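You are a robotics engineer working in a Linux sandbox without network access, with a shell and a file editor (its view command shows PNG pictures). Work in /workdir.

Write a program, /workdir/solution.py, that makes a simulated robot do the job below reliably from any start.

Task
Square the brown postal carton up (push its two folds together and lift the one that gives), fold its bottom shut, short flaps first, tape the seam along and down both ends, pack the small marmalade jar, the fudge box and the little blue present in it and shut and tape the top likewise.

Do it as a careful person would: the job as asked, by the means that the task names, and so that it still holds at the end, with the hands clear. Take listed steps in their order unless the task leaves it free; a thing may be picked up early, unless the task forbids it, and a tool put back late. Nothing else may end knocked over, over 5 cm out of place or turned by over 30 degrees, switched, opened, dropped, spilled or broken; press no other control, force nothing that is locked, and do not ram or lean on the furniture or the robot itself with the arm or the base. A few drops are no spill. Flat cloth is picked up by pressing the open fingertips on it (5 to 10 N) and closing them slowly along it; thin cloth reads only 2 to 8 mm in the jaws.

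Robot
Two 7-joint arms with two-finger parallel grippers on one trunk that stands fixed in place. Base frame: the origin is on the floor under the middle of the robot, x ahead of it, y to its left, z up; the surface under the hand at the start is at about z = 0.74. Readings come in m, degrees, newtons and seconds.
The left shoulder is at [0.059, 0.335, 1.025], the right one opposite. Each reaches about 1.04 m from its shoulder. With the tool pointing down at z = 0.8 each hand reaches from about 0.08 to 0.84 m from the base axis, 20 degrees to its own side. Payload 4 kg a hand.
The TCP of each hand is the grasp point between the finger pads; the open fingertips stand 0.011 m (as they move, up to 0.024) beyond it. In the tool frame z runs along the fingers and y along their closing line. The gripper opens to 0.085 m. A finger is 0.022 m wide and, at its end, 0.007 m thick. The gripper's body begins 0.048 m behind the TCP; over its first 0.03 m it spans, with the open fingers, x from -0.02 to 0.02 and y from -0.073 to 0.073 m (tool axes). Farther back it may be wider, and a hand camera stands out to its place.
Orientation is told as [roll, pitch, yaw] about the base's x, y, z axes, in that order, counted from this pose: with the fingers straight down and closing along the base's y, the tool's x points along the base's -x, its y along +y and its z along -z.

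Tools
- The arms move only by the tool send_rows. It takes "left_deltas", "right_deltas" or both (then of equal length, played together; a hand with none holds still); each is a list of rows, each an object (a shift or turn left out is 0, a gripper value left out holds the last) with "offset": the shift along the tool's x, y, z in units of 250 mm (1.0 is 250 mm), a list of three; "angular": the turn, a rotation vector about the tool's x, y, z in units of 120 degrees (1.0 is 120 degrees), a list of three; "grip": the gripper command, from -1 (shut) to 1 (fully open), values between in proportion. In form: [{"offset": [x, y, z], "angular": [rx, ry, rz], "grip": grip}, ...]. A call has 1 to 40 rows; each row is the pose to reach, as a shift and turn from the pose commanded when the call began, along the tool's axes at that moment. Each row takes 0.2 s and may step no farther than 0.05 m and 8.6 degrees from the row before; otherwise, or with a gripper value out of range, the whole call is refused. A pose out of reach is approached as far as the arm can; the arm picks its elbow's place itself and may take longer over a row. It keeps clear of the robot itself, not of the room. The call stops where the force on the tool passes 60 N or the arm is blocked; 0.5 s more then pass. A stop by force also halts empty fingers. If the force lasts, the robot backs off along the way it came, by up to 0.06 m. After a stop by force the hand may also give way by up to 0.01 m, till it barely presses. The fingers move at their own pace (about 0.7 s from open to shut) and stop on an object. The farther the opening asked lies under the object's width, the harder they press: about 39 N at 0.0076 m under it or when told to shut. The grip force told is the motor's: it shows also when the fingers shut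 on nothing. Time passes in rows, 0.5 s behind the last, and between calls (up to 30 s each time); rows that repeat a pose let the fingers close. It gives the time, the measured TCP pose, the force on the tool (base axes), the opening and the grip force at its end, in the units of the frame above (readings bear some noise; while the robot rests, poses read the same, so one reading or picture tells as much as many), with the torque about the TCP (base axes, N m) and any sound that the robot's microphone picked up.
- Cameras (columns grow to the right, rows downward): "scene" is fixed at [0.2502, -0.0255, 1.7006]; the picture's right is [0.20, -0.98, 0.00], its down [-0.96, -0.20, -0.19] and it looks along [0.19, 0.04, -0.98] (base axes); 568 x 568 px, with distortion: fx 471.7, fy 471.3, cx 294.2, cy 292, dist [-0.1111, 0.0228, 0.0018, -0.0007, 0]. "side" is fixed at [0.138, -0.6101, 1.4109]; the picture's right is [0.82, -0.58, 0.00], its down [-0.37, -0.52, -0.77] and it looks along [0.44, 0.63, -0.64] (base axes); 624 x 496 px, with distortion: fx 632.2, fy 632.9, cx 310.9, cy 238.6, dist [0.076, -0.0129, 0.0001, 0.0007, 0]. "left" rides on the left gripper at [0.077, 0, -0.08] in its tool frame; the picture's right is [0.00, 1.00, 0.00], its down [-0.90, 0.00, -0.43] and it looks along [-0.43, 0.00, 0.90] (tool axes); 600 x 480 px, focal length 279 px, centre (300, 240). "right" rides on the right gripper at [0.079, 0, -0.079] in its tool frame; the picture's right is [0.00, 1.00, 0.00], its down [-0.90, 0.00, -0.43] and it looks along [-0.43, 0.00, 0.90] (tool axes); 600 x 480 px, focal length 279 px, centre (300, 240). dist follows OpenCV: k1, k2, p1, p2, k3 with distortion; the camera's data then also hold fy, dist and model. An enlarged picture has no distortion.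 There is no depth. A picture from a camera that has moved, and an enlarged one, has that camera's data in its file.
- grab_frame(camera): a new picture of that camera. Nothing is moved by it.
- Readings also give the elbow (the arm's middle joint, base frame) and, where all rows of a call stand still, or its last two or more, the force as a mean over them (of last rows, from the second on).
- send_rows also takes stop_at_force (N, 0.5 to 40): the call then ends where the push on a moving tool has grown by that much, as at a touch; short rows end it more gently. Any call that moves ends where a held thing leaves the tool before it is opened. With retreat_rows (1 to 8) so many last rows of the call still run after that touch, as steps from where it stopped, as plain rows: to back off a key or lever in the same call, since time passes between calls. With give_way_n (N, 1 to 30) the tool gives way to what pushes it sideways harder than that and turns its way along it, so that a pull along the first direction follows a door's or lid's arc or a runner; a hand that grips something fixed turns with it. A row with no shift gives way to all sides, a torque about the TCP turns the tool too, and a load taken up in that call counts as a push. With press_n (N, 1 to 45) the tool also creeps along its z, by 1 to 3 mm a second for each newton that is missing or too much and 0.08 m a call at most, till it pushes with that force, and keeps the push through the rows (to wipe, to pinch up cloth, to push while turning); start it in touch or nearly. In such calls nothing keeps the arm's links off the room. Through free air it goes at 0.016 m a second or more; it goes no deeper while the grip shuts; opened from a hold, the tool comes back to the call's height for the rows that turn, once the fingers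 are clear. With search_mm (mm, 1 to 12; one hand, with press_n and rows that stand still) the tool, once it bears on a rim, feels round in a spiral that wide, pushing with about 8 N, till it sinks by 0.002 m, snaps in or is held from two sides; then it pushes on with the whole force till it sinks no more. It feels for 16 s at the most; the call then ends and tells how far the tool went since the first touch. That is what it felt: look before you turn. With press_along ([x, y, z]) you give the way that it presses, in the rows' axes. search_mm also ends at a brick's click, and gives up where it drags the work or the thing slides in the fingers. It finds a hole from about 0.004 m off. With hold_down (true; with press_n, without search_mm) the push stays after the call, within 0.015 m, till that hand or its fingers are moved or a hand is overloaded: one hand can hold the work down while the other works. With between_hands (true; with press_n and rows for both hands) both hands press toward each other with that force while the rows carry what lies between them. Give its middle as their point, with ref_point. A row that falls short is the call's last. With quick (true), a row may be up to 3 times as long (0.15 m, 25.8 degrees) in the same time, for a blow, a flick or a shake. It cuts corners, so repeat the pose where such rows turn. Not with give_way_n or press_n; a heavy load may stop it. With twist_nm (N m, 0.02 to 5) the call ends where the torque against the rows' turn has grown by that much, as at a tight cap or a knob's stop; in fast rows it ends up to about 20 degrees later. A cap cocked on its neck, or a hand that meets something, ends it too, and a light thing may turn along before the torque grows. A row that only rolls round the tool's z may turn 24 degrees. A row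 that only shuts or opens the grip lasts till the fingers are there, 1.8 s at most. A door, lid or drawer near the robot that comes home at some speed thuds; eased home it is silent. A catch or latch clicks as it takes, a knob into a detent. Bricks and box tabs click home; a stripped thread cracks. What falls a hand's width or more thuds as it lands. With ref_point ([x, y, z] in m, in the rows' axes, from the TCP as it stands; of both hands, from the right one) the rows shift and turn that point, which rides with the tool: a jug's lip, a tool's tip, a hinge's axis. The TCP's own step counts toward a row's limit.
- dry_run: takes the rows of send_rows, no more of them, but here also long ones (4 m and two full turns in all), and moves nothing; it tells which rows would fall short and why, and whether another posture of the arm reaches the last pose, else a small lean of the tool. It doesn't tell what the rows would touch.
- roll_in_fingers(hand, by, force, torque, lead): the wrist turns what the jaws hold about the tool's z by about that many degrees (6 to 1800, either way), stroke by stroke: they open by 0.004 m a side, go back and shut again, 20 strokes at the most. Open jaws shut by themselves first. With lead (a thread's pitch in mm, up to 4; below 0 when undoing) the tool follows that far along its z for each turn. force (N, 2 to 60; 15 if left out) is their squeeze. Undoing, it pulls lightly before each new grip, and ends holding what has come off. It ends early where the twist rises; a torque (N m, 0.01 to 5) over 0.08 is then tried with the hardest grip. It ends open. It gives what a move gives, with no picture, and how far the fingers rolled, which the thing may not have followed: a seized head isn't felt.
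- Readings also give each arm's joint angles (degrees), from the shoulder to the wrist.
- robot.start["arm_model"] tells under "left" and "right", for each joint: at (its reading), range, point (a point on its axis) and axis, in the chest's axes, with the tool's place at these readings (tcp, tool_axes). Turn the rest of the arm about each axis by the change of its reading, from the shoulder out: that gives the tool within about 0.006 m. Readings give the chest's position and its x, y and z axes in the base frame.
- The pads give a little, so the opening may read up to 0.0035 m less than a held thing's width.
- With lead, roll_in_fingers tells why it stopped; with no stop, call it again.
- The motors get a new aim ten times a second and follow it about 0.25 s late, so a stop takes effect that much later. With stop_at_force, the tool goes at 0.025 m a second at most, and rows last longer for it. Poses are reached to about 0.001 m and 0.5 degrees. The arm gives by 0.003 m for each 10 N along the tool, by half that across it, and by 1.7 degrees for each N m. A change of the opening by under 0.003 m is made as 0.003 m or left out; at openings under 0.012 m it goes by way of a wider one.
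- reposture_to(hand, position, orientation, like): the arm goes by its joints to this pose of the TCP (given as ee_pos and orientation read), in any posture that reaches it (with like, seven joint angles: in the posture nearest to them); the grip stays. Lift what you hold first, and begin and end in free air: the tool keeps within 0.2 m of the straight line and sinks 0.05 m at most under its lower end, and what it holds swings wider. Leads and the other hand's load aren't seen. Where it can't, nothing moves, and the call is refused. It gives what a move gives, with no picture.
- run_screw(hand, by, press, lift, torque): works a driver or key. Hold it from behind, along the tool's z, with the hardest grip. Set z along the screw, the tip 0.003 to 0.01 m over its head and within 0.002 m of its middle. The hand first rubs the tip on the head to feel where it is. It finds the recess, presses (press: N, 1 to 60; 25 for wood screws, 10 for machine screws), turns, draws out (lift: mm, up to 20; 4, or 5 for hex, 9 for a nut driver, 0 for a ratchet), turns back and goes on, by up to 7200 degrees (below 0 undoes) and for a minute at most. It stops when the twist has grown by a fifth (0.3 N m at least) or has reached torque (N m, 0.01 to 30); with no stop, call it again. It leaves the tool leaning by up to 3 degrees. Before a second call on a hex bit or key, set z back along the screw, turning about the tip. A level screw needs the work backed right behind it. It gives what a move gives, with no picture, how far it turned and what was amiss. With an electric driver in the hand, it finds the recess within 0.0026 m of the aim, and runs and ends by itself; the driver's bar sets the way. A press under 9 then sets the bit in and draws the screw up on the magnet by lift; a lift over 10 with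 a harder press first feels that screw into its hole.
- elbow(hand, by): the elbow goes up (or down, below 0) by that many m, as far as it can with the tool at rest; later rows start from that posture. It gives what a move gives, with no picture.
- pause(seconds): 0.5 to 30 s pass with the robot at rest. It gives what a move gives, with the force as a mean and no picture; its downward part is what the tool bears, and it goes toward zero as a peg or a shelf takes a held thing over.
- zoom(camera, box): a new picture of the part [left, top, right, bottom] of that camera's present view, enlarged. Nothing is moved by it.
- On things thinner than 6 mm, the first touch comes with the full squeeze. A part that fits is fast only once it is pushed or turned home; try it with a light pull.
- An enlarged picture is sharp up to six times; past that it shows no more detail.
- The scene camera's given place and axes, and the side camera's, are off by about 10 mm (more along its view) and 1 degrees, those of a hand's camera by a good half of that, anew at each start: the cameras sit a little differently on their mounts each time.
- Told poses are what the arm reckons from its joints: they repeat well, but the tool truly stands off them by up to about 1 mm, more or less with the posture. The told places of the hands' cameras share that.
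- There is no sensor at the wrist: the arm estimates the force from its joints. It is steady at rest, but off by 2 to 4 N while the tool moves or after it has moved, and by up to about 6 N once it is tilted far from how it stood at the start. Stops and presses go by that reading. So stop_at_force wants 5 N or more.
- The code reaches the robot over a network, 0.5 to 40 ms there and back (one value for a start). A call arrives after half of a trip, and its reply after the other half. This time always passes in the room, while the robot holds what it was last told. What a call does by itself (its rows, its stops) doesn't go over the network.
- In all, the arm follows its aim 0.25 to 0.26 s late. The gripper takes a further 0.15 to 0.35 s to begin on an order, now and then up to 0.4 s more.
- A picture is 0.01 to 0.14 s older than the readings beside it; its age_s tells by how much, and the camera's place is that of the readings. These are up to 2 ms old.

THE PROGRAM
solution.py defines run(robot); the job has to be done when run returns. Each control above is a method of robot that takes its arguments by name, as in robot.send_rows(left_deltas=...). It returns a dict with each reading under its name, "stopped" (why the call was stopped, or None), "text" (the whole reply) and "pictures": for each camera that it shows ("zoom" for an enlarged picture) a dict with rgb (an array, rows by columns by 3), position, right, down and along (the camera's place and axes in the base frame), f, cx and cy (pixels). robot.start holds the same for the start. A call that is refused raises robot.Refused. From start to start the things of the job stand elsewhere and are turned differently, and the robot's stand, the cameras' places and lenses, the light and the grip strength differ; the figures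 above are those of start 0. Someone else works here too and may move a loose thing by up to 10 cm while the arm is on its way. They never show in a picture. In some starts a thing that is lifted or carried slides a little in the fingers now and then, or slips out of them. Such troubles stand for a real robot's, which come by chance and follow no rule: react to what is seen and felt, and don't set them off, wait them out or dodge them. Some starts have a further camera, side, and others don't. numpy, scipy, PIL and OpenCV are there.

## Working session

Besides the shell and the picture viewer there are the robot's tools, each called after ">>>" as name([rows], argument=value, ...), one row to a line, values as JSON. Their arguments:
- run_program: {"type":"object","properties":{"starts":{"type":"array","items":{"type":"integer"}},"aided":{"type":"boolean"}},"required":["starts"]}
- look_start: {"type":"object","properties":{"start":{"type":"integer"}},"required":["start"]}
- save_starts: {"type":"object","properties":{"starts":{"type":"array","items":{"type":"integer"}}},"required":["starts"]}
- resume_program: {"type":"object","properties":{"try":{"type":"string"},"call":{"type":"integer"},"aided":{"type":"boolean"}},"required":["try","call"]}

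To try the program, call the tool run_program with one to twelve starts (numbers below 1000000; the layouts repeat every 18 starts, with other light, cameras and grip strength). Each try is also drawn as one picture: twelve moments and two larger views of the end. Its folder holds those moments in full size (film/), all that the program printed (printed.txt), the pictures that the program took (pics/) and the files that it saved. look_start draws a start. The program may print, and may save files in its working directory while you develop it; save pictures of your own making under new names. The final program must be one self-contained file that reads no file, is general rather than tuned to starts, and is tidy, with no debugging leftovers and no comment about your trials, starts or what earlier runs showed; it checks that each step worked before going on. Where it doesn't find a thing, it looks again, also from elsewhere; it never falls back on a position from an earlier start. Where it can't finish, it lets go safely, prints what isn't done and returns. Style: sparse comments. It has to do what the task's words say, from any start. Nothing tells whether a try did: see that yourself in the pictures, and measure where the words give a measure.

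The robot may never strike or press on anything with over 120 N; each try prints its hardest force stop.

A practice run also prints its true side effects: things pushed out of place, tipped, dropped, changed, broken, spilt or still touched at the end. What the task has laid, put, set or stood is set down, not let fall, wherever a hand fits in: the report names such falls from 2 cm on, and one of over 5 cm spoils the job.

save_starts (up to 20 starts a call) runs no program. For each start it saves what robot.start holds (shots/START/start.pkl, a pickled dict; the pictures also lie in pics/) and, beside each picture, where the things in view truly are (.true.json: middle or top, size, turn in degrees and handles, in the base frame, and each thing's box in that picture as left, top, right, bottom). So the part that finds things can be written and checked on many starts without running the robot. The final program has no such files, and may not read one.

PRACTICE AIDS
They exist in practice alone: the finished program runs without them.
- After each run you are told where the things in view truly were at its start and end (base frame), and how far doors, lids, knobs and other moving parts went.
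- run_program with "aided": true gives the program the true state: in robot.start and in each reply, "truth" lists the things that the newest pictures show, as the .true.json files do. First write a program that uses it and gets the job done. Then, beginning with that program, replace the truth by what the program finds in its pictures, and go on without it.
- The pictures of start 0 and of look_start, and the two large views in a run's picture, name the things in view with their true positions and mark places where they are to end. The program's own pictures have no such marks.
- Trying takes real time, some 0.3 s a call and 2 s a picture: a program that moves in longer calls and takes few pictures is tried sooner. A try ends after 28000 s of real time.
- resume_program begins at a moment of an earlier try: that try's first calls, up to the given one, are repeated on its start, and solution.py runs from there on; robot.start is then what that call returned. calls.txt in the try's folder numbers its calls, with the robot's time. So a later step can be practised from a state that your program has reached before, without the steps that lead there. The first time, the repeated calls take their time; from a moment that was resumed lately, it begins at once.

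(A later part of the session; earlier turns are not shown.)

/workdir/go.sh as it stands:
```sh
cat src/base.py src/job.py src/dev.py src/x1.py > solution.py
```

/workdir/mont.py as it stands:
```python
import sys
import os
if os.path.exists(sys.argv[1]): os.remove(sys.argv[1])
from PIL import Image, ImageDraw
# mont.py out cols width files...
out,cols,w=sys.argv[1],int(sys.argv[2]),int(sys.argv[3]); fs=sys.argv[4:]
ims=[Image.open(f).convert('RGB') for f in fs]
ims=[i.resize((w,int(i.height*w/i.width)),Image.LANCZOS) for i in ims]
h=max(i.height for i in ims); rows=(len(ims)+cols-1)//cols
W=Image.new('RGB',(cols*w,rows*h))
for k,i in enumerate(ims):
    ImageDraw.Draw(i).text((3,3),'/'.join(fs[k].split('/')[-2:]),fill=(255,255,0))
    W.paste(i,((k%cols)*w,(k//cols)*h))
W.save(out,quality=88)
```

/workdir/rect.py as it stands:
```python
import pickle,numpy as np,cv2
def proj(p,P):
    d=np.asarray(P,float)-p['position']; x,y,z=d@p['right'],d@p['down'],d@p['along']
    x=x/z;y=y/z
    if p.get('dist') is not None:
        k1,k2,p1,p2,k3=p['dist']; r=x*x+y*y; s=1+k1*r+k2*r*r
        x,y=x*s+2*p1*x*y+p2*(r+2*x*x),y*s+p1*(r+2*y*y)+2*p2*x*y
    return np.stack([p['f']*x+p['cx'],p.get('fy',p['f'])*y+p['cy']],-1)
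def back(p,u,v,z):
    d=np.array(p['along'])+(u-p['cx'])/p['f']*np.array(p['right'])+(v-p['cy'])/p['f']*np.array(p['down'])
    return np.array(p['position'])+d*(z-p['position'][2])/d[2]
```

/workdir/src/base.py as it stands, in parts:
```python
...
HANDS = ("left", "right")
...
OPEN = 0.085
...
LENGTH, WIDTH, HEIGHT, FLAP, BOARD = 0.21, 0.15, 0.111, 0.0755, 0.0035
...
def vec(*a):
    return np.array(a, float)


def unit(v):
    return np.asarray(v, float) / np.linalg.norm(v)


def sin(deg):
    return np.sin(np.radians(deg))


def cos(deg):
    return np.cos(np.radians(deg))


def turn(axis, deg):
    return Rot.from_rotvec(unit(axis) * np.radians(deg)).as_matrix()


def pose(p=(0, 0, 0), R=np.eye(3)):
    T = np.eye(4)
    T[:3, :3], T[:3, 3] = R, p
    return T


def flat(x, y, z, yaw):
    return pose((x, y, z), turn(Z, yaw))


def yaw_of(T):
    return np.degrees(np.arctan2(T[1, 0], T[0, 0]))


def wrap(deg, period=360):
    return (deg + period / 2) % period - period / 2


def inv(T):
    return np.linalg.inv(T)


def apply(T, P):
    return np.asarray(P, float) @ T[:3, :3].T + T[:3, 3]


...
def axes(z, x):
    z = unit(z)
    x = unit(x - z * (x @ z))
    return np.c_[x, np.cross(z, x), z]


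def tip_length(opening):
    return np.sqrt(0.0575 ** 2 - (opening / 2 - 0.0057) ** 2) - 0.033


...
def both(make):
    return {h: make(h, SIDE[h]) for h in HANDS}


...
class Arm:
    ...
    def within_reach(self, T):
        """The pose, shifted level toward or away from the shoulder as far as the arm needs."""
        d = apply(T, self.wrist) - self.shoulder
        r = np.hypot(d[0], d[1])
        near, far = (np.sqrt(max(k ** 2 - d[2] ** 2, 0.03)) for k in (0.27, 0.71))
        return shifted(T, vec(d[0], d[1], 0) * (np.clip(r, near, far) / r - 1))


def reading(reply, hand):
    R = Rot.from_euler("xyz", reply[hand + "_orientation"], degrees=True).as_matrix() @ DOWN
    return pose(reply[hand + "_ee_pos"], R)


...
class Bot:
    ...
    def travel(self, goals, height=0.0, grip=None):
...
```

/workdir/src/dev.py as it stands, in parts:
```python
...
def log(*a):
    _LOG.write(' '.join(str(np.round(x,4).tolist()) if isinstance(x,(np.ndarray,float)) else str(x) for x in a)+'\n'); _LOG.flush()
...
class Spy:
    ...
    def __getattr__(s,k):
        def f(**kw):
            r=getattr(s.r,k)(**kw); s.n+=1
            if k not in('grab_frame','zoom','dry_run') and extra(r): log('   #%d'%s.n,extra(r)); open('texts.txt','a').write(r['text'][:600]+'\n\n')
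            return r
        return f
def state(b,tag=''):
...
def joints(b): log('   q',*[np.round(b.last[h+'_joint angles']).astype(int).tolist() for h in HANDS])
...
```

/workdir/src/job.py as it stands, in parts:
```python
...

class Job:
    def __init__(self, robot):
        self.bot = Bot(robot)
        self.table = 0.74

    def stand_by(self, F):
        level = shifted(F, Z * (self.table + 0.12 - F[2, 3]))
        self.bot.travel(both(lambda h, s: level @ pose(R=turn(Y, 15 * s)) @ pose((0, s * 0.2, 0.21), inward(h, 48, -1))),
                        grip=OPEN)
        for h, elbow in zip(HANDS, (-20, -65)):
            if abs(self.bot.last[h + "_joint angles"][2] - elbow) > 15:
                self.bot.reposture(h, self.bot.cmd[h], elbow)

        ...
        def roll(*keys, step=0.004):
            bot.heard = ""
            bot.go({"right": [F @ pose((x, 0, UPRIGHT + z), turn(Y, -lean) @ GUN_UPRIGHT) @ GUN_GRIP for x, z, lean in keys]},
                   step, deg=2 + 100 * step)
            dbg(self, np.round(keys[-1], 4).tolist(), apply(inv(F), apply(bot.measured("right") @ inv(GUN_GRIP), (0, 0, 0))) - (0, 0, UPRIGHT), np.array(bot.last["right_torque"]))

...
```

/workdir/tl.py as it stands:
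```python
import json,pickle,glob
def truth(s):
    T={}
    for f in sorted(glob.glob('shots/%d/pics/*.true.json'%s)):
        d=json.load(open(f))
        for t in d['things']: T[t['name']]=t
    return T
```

```bash
cd /workdir; cp src/job.py src/job_v1.py; ls shots/0/pics; python3 -c "import cv2,scipy;print(cv2.__version__,scipy.__version__)"; python3 mont.py v/a.jpg 6 330 $(for s in 0 1 3 5 6 7 8 9 12 14 16 17; do ls shots/$s/pics/*left.png shots/$s/pics/*right.png; done); python3 -c "
import pickle
for s in range(18):
    d=pickle.load(open('shots/%d/start.pkl'%s,'rb')); print(s,d['left_ee_pos'],d['right_ee_pos'],d['left_orientation'][2],list(d['pictures']))
print({k:v for k,v in d['pictures']['left'].items() if k!='rgb'})"
```

```text
000_left.json
000_left.png
000_left.true.json
000_right.json
000_right.png
000_right.true.json
000_scene.json
000_scene.png
000_scene.true.json
000_side.json
000_side.png
000_side.true.json
4.12.0 1.16.1
0 [0.4947, 0.2245, 1.05] [0.4414, -0.1299, 1.068] -0.1 ['scene', 'right', 'left', 'side']
1 [0.5338, 0.1046, 1.0042] [0.5028, -0.3749, 1.0335] 0.0 ['scene', 'right', 'left', 'side']
2 [0.3737, 0.0433, 1.0378] [0.4947, -0.3561, 1.0544] 0.1 ['scene', 'right', 'left', 'side']
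3 [0.439, 0.1365, 1.0557] [0.501, -0.3759, 1.0398] 0.1 ['scene', 'right', 'left', 'side']
4 [0.4303, 0.1627, 1.0562] [0.4881, -0.2384, 0.9969] 0.0 ['scene', 'right', 'left', 'side']
5 [0.4516, 0.0873, 1.0559] [0.4848, -0.2458, 1.0002] 0.1 ['scene', 'right', 'left', 'side']
6 [0.4516, 0.0903, 1.0474] [0.5201, -0.3847, 0.9954] 0.0 ['scene', 'right', 'left', 'side']
7 [0.4576, 0.0426, 0.9899] [0.4614, -0.2869, 1.0455] 0.0 ['scene', 'right', 'left', 'side']
8 [0.5249, 0.2609, 0.9842] [0.4353, -0.1487, 1.0655] 0.2 ['scene', 'right', 'left', 'side']
9 [0.452, 0.0855, 1.0657] [0.483, -0.2496, 1.0739] 0.1 ['scene', 'right', 'left', 'side']
10 [0.5074, 0.1949, 1.0304] [0.4878, -0.2394, 1.0577] 0.1 ['scene', 'right', 'left', 'side']
11 [0.4264, 0.1717, 1.0615] [0.4842, -0.2477, 1.0461] 0.1 ['scene', 'right', 'left', 'side']
12 [0.3764, 0.0102, 1.0191] [0.4529, -0.4582, 1.0355] 0.1 ['scene', 'right', 'left', 'side']
13 [0.5377, 0.0753, 1.0064] [0.5203, -0.5176, 1.0005] 0.0 ['scene', 'right', 'left', 'side']
14 [0.3763, -0.0128, 1.0288] [0.4265, -0.4598, 1.0602] 0.0 ['scene', 'right', 'left', 'side']
15 [0.5006, 0.2118, 0.9957] [0.528, -0.1285, 0.9997] 0.0 ['scene', 'right', 'left', 'side']
16 [0.5002, 0.2129, 0.9993] [0.5147, -0.1728, 0.9933] 0.1 ['scene', 'right', 'left', 'side']
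17 [0.4492, 0.0977, 1.0332] [0.4587, -0.2922, 1.0319] 0.0 ['scene', 'right', 'left', 'side']
{'position': array([0.3727, 0.0967, 1.1134]), 'right': array([-4.e-04,  1.e+00, -4.e-04]), 'down': array([9.033e-01, 4.000e-04, 4.290e-01]), 'along': array([ 4.290e-01, -2.000e-04, -9.033e-01]), 'f': 279.0, 'cx': 300.0, 'cy': 240.0, 'age_s': 0.043}
```

View /workdir/v/a.jpg

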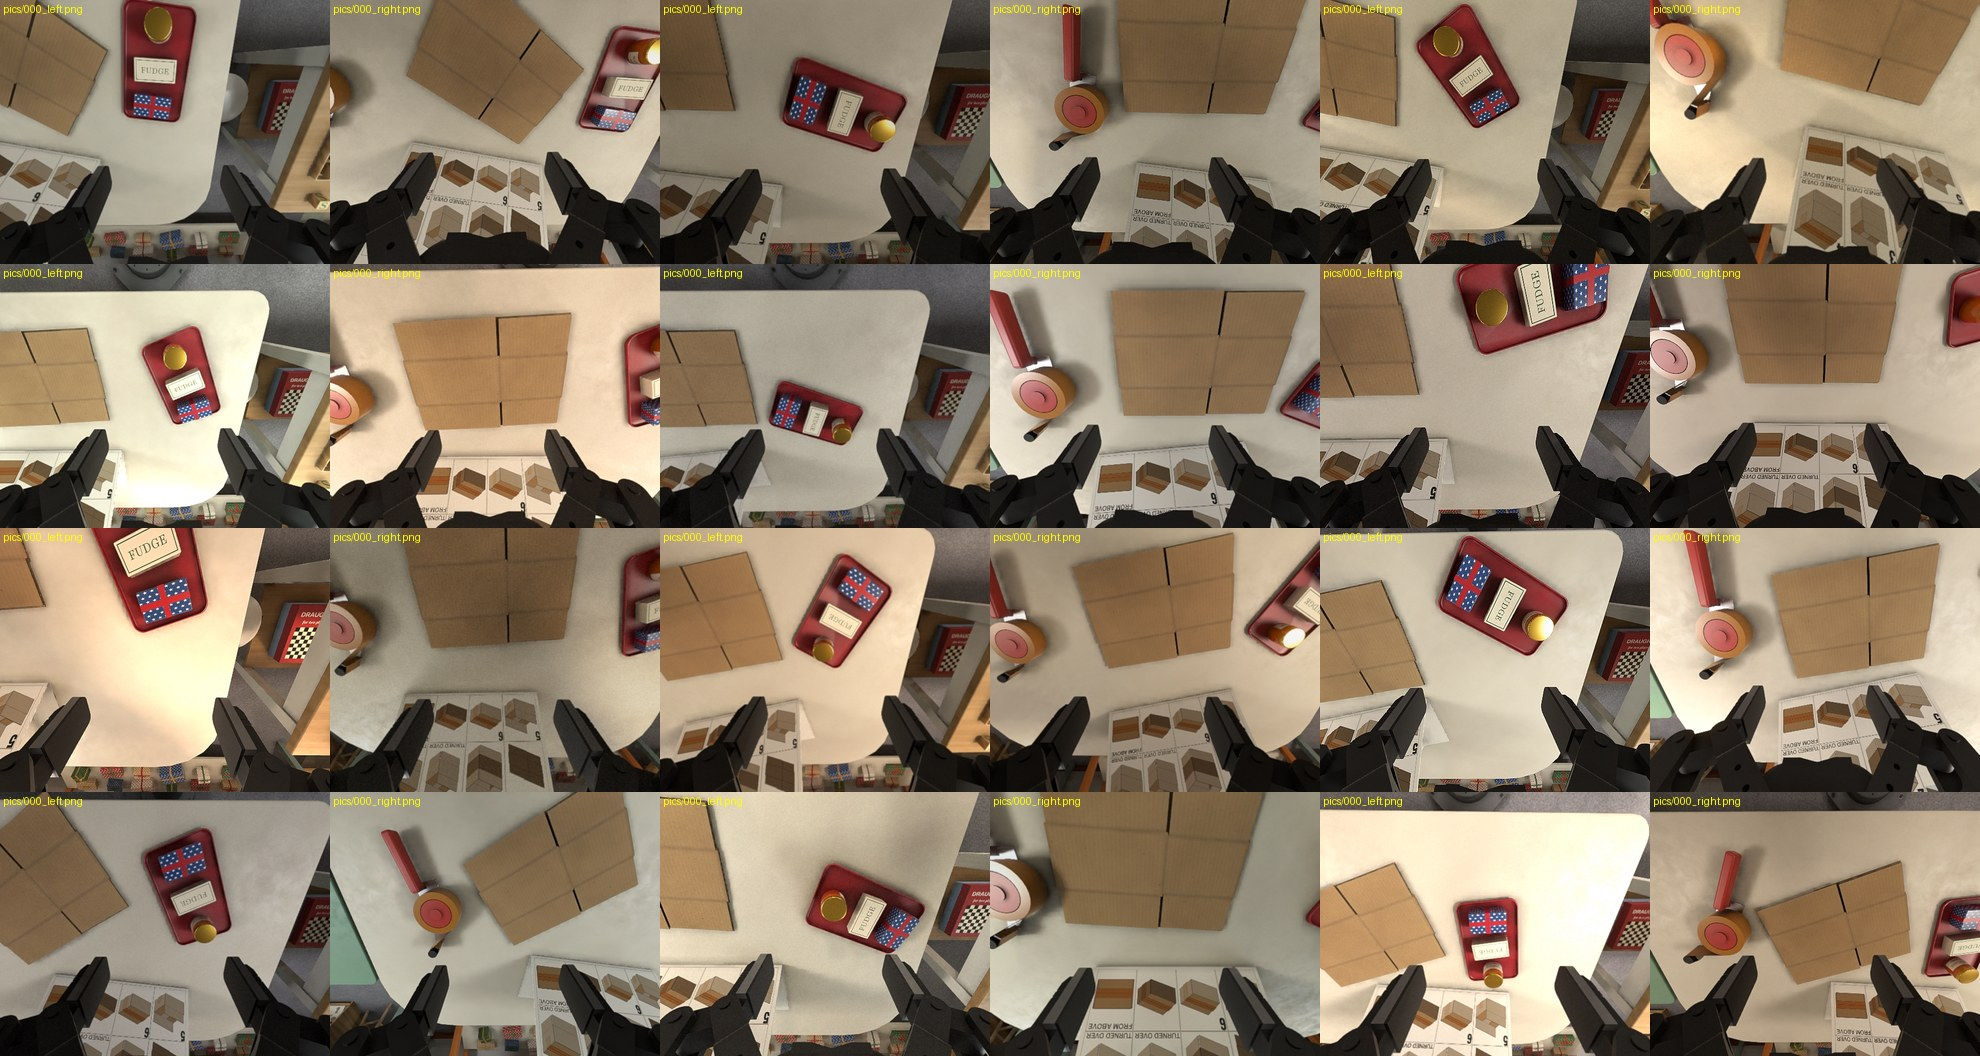

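```bash
cd /workdir; cat > t2.py <<'E'
import pickle,cv2,numpy as np
exec(open('src/base.py').read())
from rect import proj
from tl import truth
import matplotlib
E
python3 t2.py 2>&1 | tail -1; cat > t2.py <<'E'
import pickle,cv2,numpy as np
exec(open('src/base.py').read())
from rect import proj
from tl import truth
res={}
for s in range(18):
    d=pickle.load(open('shots/%d/start.pkl'%s,'rb')); T=truth(s)
    for h in HANDS:
        p=d['pictures'][h]; im=cv2.GaussianBlur(p['rgb'].astype(np.float32),(0,0),1)
        px=im[:300].reshape(-1,3); px=px[px.min(1)>np.percentile(px.min(1),60)]; px=px[px.max(1)<=max(245,np.percentile(px.max(1),10))]
        w=np.median(px/px.mean(1,keepdims=True),0)
        res.setdefault('white',[]).append(np.r_[w[0]-w[1],w[1]-w[2],px.mean()/255])
        c=im/w; S=c.sum(2)+30; f=np.dstack([(c[...,0]-c[...,1])/S,(c[...,1]-c[...,2])/S,c.mean(2)/px.mean()])
        def at(n,key,pts):
            if key not in T: return
            t=T[key]; F=flat(*t['centre'],t['yaw'])
            for u,v in proj(p,apply(F,pts)).round().astype(int):
                if 0<=u<600 and 0<=v<280: res.setdefault(n,[]).append(f[v,u])
        at('carton','brown postal carton',[(x,y,.007) for x in(-.07,0,.1,.2) for y in(-.09,0,.09)])
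        at('table','brown postal carton',[(x,y,0) for x in(-.125,.275) for y in(-.09,0,.09)]+[(x,y,0) for x in (0,.1,.2) for y in (-.14,.14)])
        at('lid','small marmalade jar',[(x,y,.029) for x in(-.012,.012) for y in(-.012,.012)])
        at('fudge','fudge box',[(x,y,.016) for x in(-.03,0,.03) for y in(-.013,.013)])
        at('present','little blue present',[(x,y,.018) for x in(-.03,-.02,.02,.03) for y in(-.017,.017)])
        at('tray','red present tray',[(x,y,0) for x in(-.06,.06) for y in(-.1,-.05,0,.05,.1)])
        at('hub','red tape gun',[(.036+x,.008+y,.025) for x in(-.016,.016) for y in(-.016,.016)])
        at('roll','red tape gun',[(.036+x,.008+y,.025) for x in(-.031,.031) for y in(-.031,.031)])
        at('handle','red tape gun',[(x,-.017,.015) for x in(-.04,-.07,.1,-.13) if x<0])
for k,v in res.items(): print(k,len(v),*[np.percentile(np.array(v)[:,i],[2,15,50,85,98]).round(3).tolist() for i in range(3)])
E
python3 t2.py | python3 -c "
import sys,re
for l in sys.stdin: print(re.sub(r'(\.\d{3})\d+',r'\1',l.strip()))"
```

```text
ModuleNotFoundError: No module named 'matplotlib'
white 36 [-0.017, 0.012, 0.053, 0.102, 0.145] [0.04, 0.077, 0.118, 0.158, 0.18] [0.553, 0.617, 0.676, 0.795, 0.913]
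carton 306 [0.054, 0.058, 0.062, 0.064, 0.086] [0.062, 0.066, 0.069, 0.072, 0.076] [0.48, 0.531, 0.598, 0.652, 0.805]
table 246 [-0.004, -0.001, 0.001, 0.007, 0.057] [-0.005, -0.001, 0.003, 0.01, 0.064] [0.551, 0.727, 0.885, 1.01, 1.105]
lid 63 [-0.028, 0.019, 0.09, 0.096, 0.101] [-0.05, 0.086, 0.214, 0.219, 0.228] [0.339, 0.377, 0.458, 0.962, 1.445]
fudge 115 [-0.019, -0.009, 0.001, 0.004, 0.017] [-0.021, 0.001, 0.007, 0.01, 0.018] [0.72, 1.006, 1.088, 1.183, 1.264]
present 141 [-0.09, -0.079, -0.057, -0.026, 0.061] [-0.204, -0.188, -0.143, -0.079, -0.045] [0.369, 0.431, 0.522, 0.799, 1.172]
tray 201 [0.001, 0.191, 0.289, 0.337, 0.375] [-0.046, -0.031, -0.026, -0.017, 0.009] [0.172, 0.249, 0.35, 0.496, 0.967]
hub 29 [0.11, 0.131, 0.236, 0.313, 0.364] [-0.024, -0.017, -0.006, 0.003, 0.01] [0.376, 0.398, 0.548, 0.772, 0.88]
roll 31 [-0.007, 0.057, 0.122, 0.161, 0.248] [-0.019, 0.0, 0.092, 0.162, 0.182] [0.422, 0.471, 0.625, 0.959, 1.209]
handle 15 [0.073, 0.152, 0.21, 0.282, 0.327] [-0.031, -0.016, -0.008, 0.003, 0.006] [0.405, 0.484, 0.586, 0.734, 1.075]
```

```bash
cd /workdir; cat > src/see.py <<'E'


def ramp(a, low, high):
    return np.clip((a - low) / (high - low), 0, 1).astype(np.float32)


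def sample(image, uv):
    return cv2.remap(image, uv.astype(np.float32), None, cv2.INTER_LINEAR)


def corners(*ranges):
    return np.array(np.meshgrid(*ranges, indexing="ij"), float).reshape(len(ranges), -1).T


def grid(half, step):
    g = np.arange(-round(half / step), round(half / step) + 1) * step
    return np.dstack(np.meshgrid(g, g, [0.0], indexing="ij"))


class Camera:
    """A hand's camera: its colour cast, taken from the table, and how it sits off its told place."""

    def __init__(self, picture):
        px = cv2.GaussianBlur(picture["rgb"].astype(np.float32), (0, 0), 1)[:300].reshape(-1, 3)
        px = px[px.min(1) >= np.percentile(px.min(1), 60)]
        px = px[px.max(1) <= max(245, np.percentile(px.max(1), 10))]
        self.white = np.median(px / px.mean(1, keepdims=True), 0)
        self.offset = np.eye(4)


class View:
    def __init__(self, reply, hand, camera):
        p = reply["pictures"][hand]
        self.camera = camera
        self.told = pose(p["position"], np.c_[p["right"], p["down"], p["along"]])
        self.f, self.middle = p["f"], vec(p["cx"], p["cy"])
        raw = cv2.GaussianBlur(p["rgb"].astype(np.float32), (0, 0), 0.7)
        self.rgb = raw / camera.white
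        r, g, b = cv2.split(self.rgb)
        light = r + g + b + 30
        red, yellow = (r - g) / light, (g - b) / light
        around = cv2.morphologyEx(light, cv2.MORPH_CLOSE, np.ones((5, 5), np.uint8))
        gold = ramp(yellow - np.maximum(red, 0), 0.03, 0.07)
        pale = ramp(np.hypot(red, yellow), 0.06, 0.04) * ramp(light / np.percentile(light, 90), 0.35, 0.45)
        glare = ramp(raw[..., 1], 235, 250)
        self.maps = {"brown": ramp(np.minimum(red, yellow), 0.022, 0.045) * ramp(np.maximum(red, yellow), 0.13, 0.11),
                     "red": ramp(red - np.maximum(2 * yellow, 0), 0.035, 0.07), "blue": ramp(-yellow, 0.045, 0.08),
                     "tape": ramp(np.minimum(red, yellow), 0.08, 0.1), "gold": gold, "lid": np.maximum(gold, glare),
                     "pale": np.maximum(pale, glare), "line": ramp(1 - light / around, 0.04, 0.14)}
        self.clear = np.ones(light.shape, np.float32)
        w = reply[hand + "_opening"] / 2
        for s in (1, -1):
            for part in (corners((-0.011, 0.011), (s * w, s * (w + 0.009)), (tip_length(2 * w), -0.03)),
                         np.r_[corners((-0.016, 0.016), (s * w, s * (w + 0.02)), [-0.025]),
                               corners((-0.02, 0.02), (0, s * 0.073), [-0.062])]):
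                hull = cv2.convexHull(self.project(apply(reading(reply, hand), part)).astype(np.int32))
                cv2.fillConvexPoly(self.clear, hull, 0)
        self.clear = cv2.erode(self.clear, np.ones((31, 31), np.uint8))

    def frame(self):
        return self.told @ self.camera.offset

    def project(self, P):
        Q = apply(inv(self.frame()), P)
        return self.f * Q[..., :2] / np.maximum(Q[..., 2:], 0.01) + self.middle

    def outline(self, boards, reach):
        """Points on the boards' joint outline (as weights of corners), its normals, and the brown edge found there."""
        uv = self.project(boards).astype(np.float32)
        filled = np.zeros(self.clear.shape, np.float32)
        weights, normals, eye = [], [], np.eye(8 * len(boards))
        for k, points in enumerate(uv):
            hull = cv2.convexHull(points, returnPoints=False).ravel()
            cv2.fillConvexPoly(filled, (16 * points[hull]).astype(np.int32), 1, shift=4)
            for i, j in zip(hull, np.roll(hull, -1)):
                d = points[j] - points[i]
                for t in np.linspace(0, 1, int(min(np.hypot(*d) / 6, 80)))[1:-1]:
                    weights.append((1 - t) * eye[8 * k + i] + t * eye[8 * k + j])
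                    normals.append(unit((d[1], -d[0])))
        weights, normals = np.array(weights), np.array(normals)
        at = weights @ uv.reshape(-1, 2)
        steps = np.arange(-reach - 4, reach + 5)
        lines = at[:, None] + steps[:, None] * normals[:, None]
        keep = (sample(filled, lines)[:, reach + 6] < 0.5) & (sample(self.clear, lines).min(1) > 0.5)
        rise = cv2.filter2D(sample(self.maps["brown"], lines), -1, vec(1, 1, 1, 0, -1, -1, -1)[None] / 3)
        best = np.argmax((rise - 0.2 * abs(steps) / reach)[:, 4:-4], 1) - reach
        slope = np.linalg.norm(np.gradient(sample(self.rgb, lines), axis=1), axis=2) ** 4 + 1e-6
        slope *= abs(steps - best[:, None]) <= 3
        found = at + (slope @ steps / slope.sum(1))[:, None] * normals
        seen = keep & (rise[:, 4:-4].max(1) > 0.4)
        return weights[seen], normals[seen], found[seen], keep.sum()


def carton_boards(shear, upper, lower):
    """The corners of the twelve boards about the middle; upper and lower are the (long, short) flaps' angles."""
    a, b = LENGTH / 2 * X, WIDTH / 2 * vec(sin(shear), cos(shear), 0)
    ring, boards = [-a - b, a - b, a + b, b - a], []
    for k in range(4):
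        p, q = ring[k], ring[(k + 1) % 4]
        along, half, height = unit(q - p), np.linalg.norm(q - p) / 2, HEIGHT / 2 - k % 2 * BOARD
        wall = pose((p + q) / 2, axes(Z, along)) @ pose(-BOARD / 2 * Y)
        boards.append(apply(wall, corners((-half, half), (-BOARD / 2, BOARD / 2), (-height, height))))
        for s, angles in ((1, upper), (-1, lower)):
            flap = corners((BOARD - half, half - BOARD), (-BOARD / 2, BOARD / 2), (0, s * FLAP))
            boards.append(apply(wall @ pose(s * height * Z, turn(X, -s * angles[k % 2])), flap))
    return np.array(boards)


def fit_outline(views, model, guess, spread, reaches=(20, 10, 5, 3)):
    """Fits the model's numbers to the views. Also returns the share of its outline that lies on brown edges."""
    x = np.zeros(len(guess))
    for reach in reaches:
        edges = [v.outline(model(guess + x * spread), reach) for v in views]

        def misses(x):
            P = model(guess + x * spread).reshape(-1, 3)
            return np.concatenate([np.sum((v.project(w @ P) - found) * n, 1) for v, (w, n, found, _) in zip(views, edges)])

        def costs(x):
            e = misses(x) / (reach / 4)
            return np.r_[np.sign(e) * np.sqrt(np.log1p(e * e)), x]

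        x = least_squares(costs, x, max_nfev=8).x
    return guess + x * spread, np.sum(abs(misses(x)) < 2) / max(sum(e[3] for e in edges), 40)


def from_above(views, colour, middle, half, step):
    """A colour's map on a level plane, and where it was seen at all."""
    P = grid(half, step) + middle
    total = weight = 0
    for v in views:
        uv, d = v.project(P), v.frame()[:3, 3] - P
        w = sample(v.clear, uv) * (d[..., 2] / np.linalg.norm(d, axis=2)) ** 8
        total, weight = total + w * sample(v.maps[colour], uv), weight + w
    return (total / (weight + 1e-9)).astype(np.float32), weight > 1e-6


def oblong(P, x, y):
    return np.maximum(abs(P[..., 0]) - x, abs(P[..., 1]) - y)


def disc(P, r):
    return np.hypot(P[..., 0], P[..., 1]) - r


# How things look from above: their radius, the turn that repeats them, and (colour, height, shape) patches.
LOOKS = {
    "carton": (0.25, 180, [("brown", 0.008, lambda P: oblong(P, 0.131, 0.178))]),
    "gun": (0.16, 360, [("red", 0.054, lambda P: disc(P - (0.059, 0.025, 0), 0.036)),
                        ("line", 0.054, lambda P: abs(disc(P - (0.059, 0.025, 0), 0.037)) - 0.001),
                        ("red", 0.045, lambda P: oblong(P - (-0.063, 0, 0), 0.067, 0.011))]),
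    "jar": (0.04, 1, [("lid", 0.06, lambda P: disc(P, 0.026)),
                      ("gold", 0.06, lambda P: abs(disc(P, 0.014)) - 0.012)]),
    "fudge box": (0.065, 180, [("pale", 0.036, lambda P: oblong(P, 0.045, 0.024)),
                               ("line", 0.036, lambda P: abs(oblong(P, 0.041, 0.02)) - 0.001)]),
    "present": (0.065, 180, [("blue", 0.039, lambda P: oblong(abs(P) - (0.0245, 0.015, 0), 0.018, 0.011))]),
}


def match(views, name, middle, span, step, yaws):
    """The level frame within span of the middle at which the thing's looks fit best, and how well."""
    radius, _, patches = LOOKS[name]
    scores, spot = 0, grid(radius, step)
    for colour, height, shape in patches:
        image = from_above(views, colour, middle + height * Z, radius + span, step)[0]
        layers = []
        for yaw in yaws:
            d = shape(spot @ turn(Z, yaw))
            inside = ramp(d, step / 2, -step / 2)
            beside = ramp(d, 0.004 + 2 * step, 0.004) - inside
            layers.append(cv2.matchTemplate(image, inside / inside.sum() - beside / beside.sum(), cv2.TM_CCORR))
        scores = scores + np.array(layers) / len(patches)
    peak = np.unravel_index(scores.argmax(), scores.shape)
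    near = np.argwhere(scores > scores.max() - 0.015)
    k, i, j = near[abs(near - peak).max(1) <= 6].mean(0)
    x, y = middle[:2] + (vec(i, j) - (scores.shape[1] - 1) / 2) * step
    return flat(x, y, middle[2], np.interp(k, range(len(yaws)), yaws)), scores.max()


def find(views, name, middle, span):
    radius, period, _ = LOOKS[name]
    step = 0.005 if name == "carton" else 0.002
    T, _ = match(views, name, middle, span, step, np.arange(-period / 2, period / 2, 4))
    return match(views, name, T[:3, 3], 4 * step, step / 2, yaw_of(T) + np.arange(-5, 6))
E
cat > tv.py <<'E'
import pickle,time
exec(open('src/base.py').read()); exec(open('src/see.py').read())
from tl import truth
NAMES={'jar':'small marmalade jar','fudge box':'fudge box','present':'little blue present','gun':'red tape gun','carton':'brown postal carton'}
def true_pose(T,n):
    t=T[NAMES[n]]; F=flat(*t['centre'][:2],.74,t['yaw'])
    if n=='carton': return F@flat(.075,0,0,90)
    if n=='gun': return F@flat(-.023,-.017,0,0)
    return F
def start_views(s):
    d=pickle.load(open('shots/%d/start.pkl'%s,'rb'))
    return [View(d,h,Camera(d['pictures'][h])) for h in HANDS]
def crop(v,name,T,k=0,size=300):
    rad,_,patches=LOOKS[name]; G=grid(rad,2*rad/size)
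    im=np.clip(sample(v.rgb,v.project(apply(T,G+patches[k][1]*Z))),0,255).astype(np.uint8)[...,::-1].copy()
    for c,h,sh in patches:
        m=(sh(G)<0).astype(np.uint8); e=(m-cv2.erode(m,np.ones((3,3))))>0
        e&=(np.add.outer(np.arange(len(G)),np.arange(len(G)))%6<2); im[e]=(0,255,0)
    return im[:size,:size]
E
cat > t2.py <<'E'
from tv import *
tiles=[]
for s in range(18):
    V=start_views(s); T=truth(s); o=[]
    for n,mid,span in (('carton',(.45,-.22),.25),('gun',(.45,-.55),.25),('jar',(.45,.17),.3),('fudge box',(.45,.17),.3),('present',(.45,.17),.3)):
        t0=time.time(); F,sc=find(V,n,vec(*mid,.74),span)
        if NAMES[n] in T:
            D=inv(true_pose(T,n))@F; o.append('%s %.2f %4d %4d %4.0f'%(n[0],sc,D[0,3]*1e3,D[1,3]*1e3,wrap(yaw_of(D),LOOKS[n][1])))
        else: o.append('%s %.2f      ?        '%(n[0],sc))
        if s in(6,12) and n!='carton': tiles.append(crop(V[n=='gun'],n,F,size=380))
    print(s,' | '.join(o))
cv2.imwrite('v/a.jpg',np.vstack([np.hstack(tiles[:4]),np.hstack(tiles[4:])]))
E
time python3 t2.py
```

```text
0 c 0.79   -4  -12    0 | g 0.03      ?         | j 0.82   -1   -3   -0 | f 0.64   -2   -3    0 | p 0.49   -1   -4    0
1 c 0.79   16   -1    1 | g 0.68   -5    1    0 | j 0.80    5    3   -0 | f 0.65    5    1    0 | p 0.62    9    0    1
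2 c 0.79    0   -4    1 | g 0.48      ?         | j 0.87    0   -2   -0 | f 0.71    0   -2   -0 | p 0.44    0   -3    0
3 c 0.68    0    6   -1 | g 0.50   -6   22  -11 | j 0.86   -1   -1   -0 | f 0.69    0    0    0 | p 0.65    0    0    0
4 c 0.88    4    6    1 | g 0.14    0   28  -14 | j 0.89    1    0   -0 | f 0.50    0   -1   -0 | p 0.54   -1   -2   -0
5 c 0.90    7    0    2 | g 0.30    5   54  -39 | j 0.86   -3    0    0 | f 0.58   -2    1    1 | p 0.56   -1    0    1
6 c 0.92    2   -2    1 | g 0.63    0    6   -1 | j 0.85    0   -4   -0 | f 0.39    1   -3    0 | p 0.51    7   -2    1
7 c 0.84    5   -5   -0 | g 0.49      ?         | j 0.84   -1    5   -0 | f 0.61    0    7    1 | p 0.38    0    8  -88
8 c 0.77    3  -10   -1 | g 0.33      ?         | j 0.17   61 -310   -0 | f 0.53   -6   10   -0 | p 0.67   -6    6    0
9 c 0.62   -1   -6    0 | g 0.55      ?         | j 0.75    1    5   -0 | f 0.56    0    4    0 | p 0.71    1    3    0
10 c 0.81    4    4   -1 | g 0.54      ?         | j 0.92   -2    3    0 | f 0.54    6    1    0 | p 0.27   38   -4  -42
11 c 0.90    6    6    1 | g 0.51      ?         | j 0.82    0    2   -0 | f 0.70    0    2    0 | p 0.64    1    2    0
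12 c 0.84    2   -3    0 | g 0.62    3    7    0 | j 0.73   -2   -3   -0 | f 0.80   -2   -3    0 | p 0.71   -1   -3    1
13 c 0.38   82    1   30 | g 0.54    0   -1   -1 | j 0.04    0  -19   -0 | f 0.65   -2   -5   -1 | p 0.65   -1   -4   -1
14 c 0.79    4    1    1 | g 0.69    8    3    1 | j 0.87    0    0   -0 | f 0.73    0    0    0 | p 0.69    1    1    0
15 c 0.58    0  -12   -1 | g 0.05  114    2  139 | j 0.79  -10   -5   -0 | f 0.60   -3   -4    0 | p 0.22   40   -3    1
16 c 0.71   10   18    4 | g 0.29      ?         | j 0.87    3   -3   -0 | f 0.54    2   -2   -1 | p 0.53    4   -1   -1
17 c 0.57   -5   -8    3 | g 0.64    3   -1    0 | j 0.76    1    3   -0 | f 0.37    0    3    0 | p 0.51    2    2   -0
real	0m22.959s
user	0m22.440s
sys	0m0.963s
```

View /workdir/v/a.jpg

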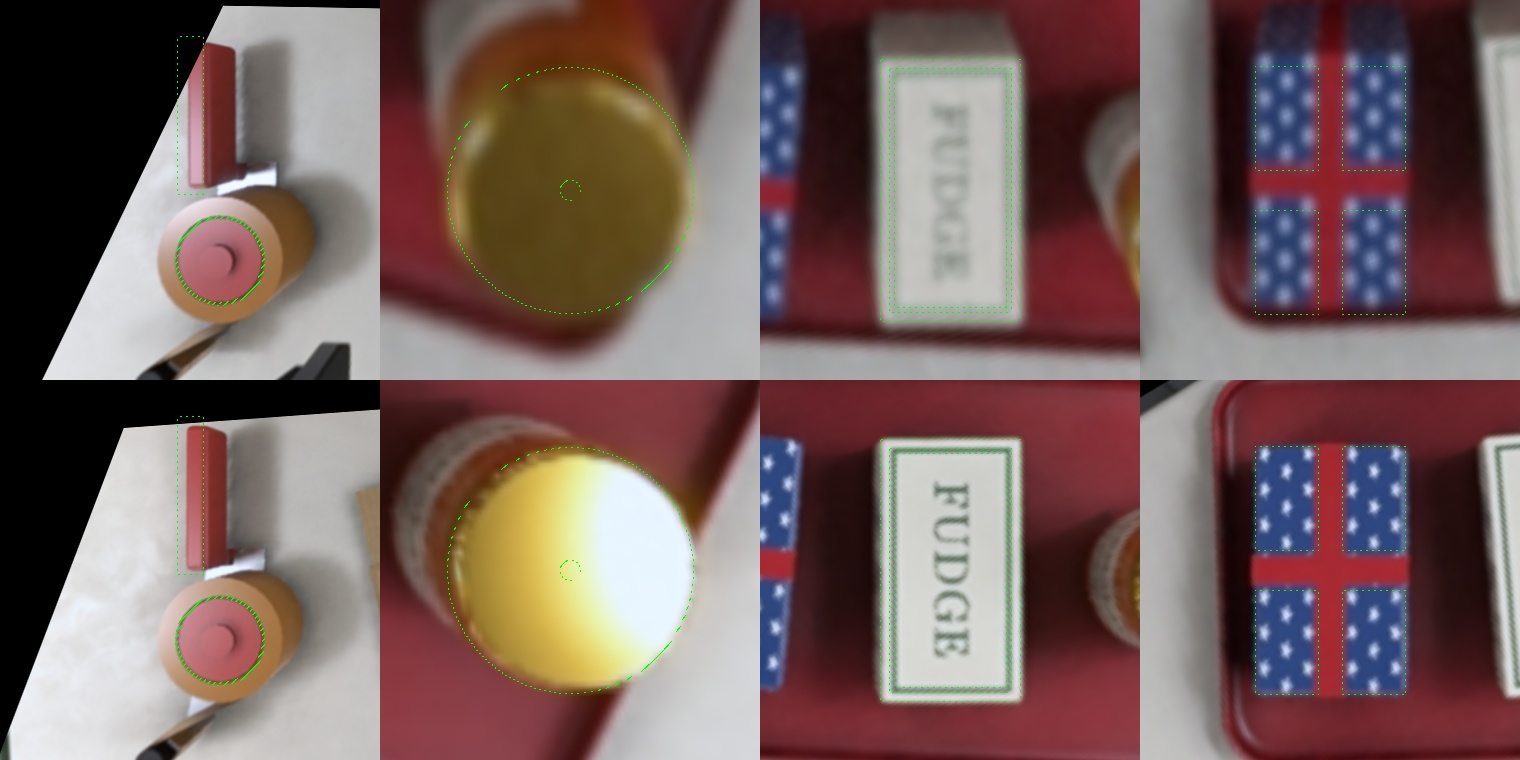

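```bash
cd /workdir
python3 - <<'E'
s=open('src/job.py').read()
s=s.replace('''class Job:
    def __init__(self, robot):
        self.bot = Bot(robot)
        self.table = 0.74
''','''def overhead(T, height, pitch=25):
    """The hand's pose with its camera so high above the frame's origin, at full pitch looking straight down."""
    return T @ pose(height * Z, turn(Y, -pitch) @ axes(-Z, X)) @ pose((-0.078, 0, 0.08))


def flat_carton(F):
    return apply(F @ pose(0.0061 * Z, np.c_[-Y, Z, -X]), carton_boards(88, (0, 0), (0, 0)))


class Job:
    def __init__(self, robot):
        self.bot = Bot(robot)
        self.cameras = {h: Camera(robot.grab_frame(camera=h)["pictures"][h]) for h in HANDS}
        self.table = 0.74

    def look(self, hands=HANDS):
        return [View(self.bot.robot.grab_frame(camera=h), h, self.cameras[h]) for h in hands]

    def survey(self):
        """Views the table from three sides, finds the flat carton, and calibrates the hand cameras on its edges."""
        bot = self.bot
        bot.travel(both(lambda h, s: overhead(flat(0.4, -0.2 + 0.2 * s, self.table, 180 + 15 * s), 0.42, 12)), grip=OPEN)
        views = self.look()
        F, score = find(views, "carton", vec(0.45, -0.15, self.table), 0.35)
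        x, y = np.clip(F[:2, 3], (0.42, -0.28), (0.5, 0))
        self.stand_by(flat(x, y, 0, 0))
        views += self.look()
        bot.travel(both(lambda h, s: overhead(flat(x, y + 0.21 * s, self.table, 0), 0.44)))
        views += self.look()

        def model(p):
            for h, q in zip(HANDS, (p[4:10], p[10:])):
                self.cameras[h].offset = pose(q[:3], Rot.from_rotvec(q[3:], degrees=True).as_matrix())
            return flat_carton(flat(*p[:4]))

        p, share = fit_outline(views, model, np.r_[F[:3, 3], yaw_of(F), np.zeros(12)],
                               vec(0.02, 0.02, 0.005, 3, *([0.004] * 3 + [0.4] * 3) * 2))
        log("survey", score, share, p)
        return flat(*p[:4]), views
''')
open('src/job.py','w').write(s)
s=open('src/dev.py').read()
s=s.replace('''            return r
        return f''','''            if k=='grab_frame':
                c=kw['camera']; p=r['pictures'][c]; cv2.imwrite('g%03d_%s.png'%(s.n,c),p['rgb'][...,::-1])
                pickle.dump(dict(r,pictures={c:{a:b for a,b in p.items() if a!='rgb'}}),open('g%03d_%s.pkl'%(s.n,c),'wb'))
            return r
        return f''')
open('src/dev.py','w').write(s)
E
echo 'cat src/base.py src/see.py src/job.py src/dev.py src/x1.py > solution.py' > go.sh
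cat > src/x1.py <<'E'

def run(robot):
    j=Job(Spy(robot)); bot=j.bot
    F,V=j.survey(); joints(bot)
    for n,mid,h in (('gun',(.45,-.5),'right'),('jar',(.45,.15),'left'),('fudge box',(.45,.15),'left'),('present',(.45,.15),'left')):
        T,sc=find(V,n,vec(*mid,.74),.3)
        if n!='gun': T=flat(*T[:3,3],wrap(yaw_of(T)+40,180)-40)
        bot.travel({h:bot.arms[h].within_reach(overhead(T,.27 if n=='gun' else .24))})
        T2,sc2=find(j.look([h]),n,T[:3,3],.12)
        log(n,T[:2,3],yaw_of(T),float(sc),T2[:2,3],yaw_of(T2),float(sc2))
E
sh go.sh
```

```text
(no output)
```

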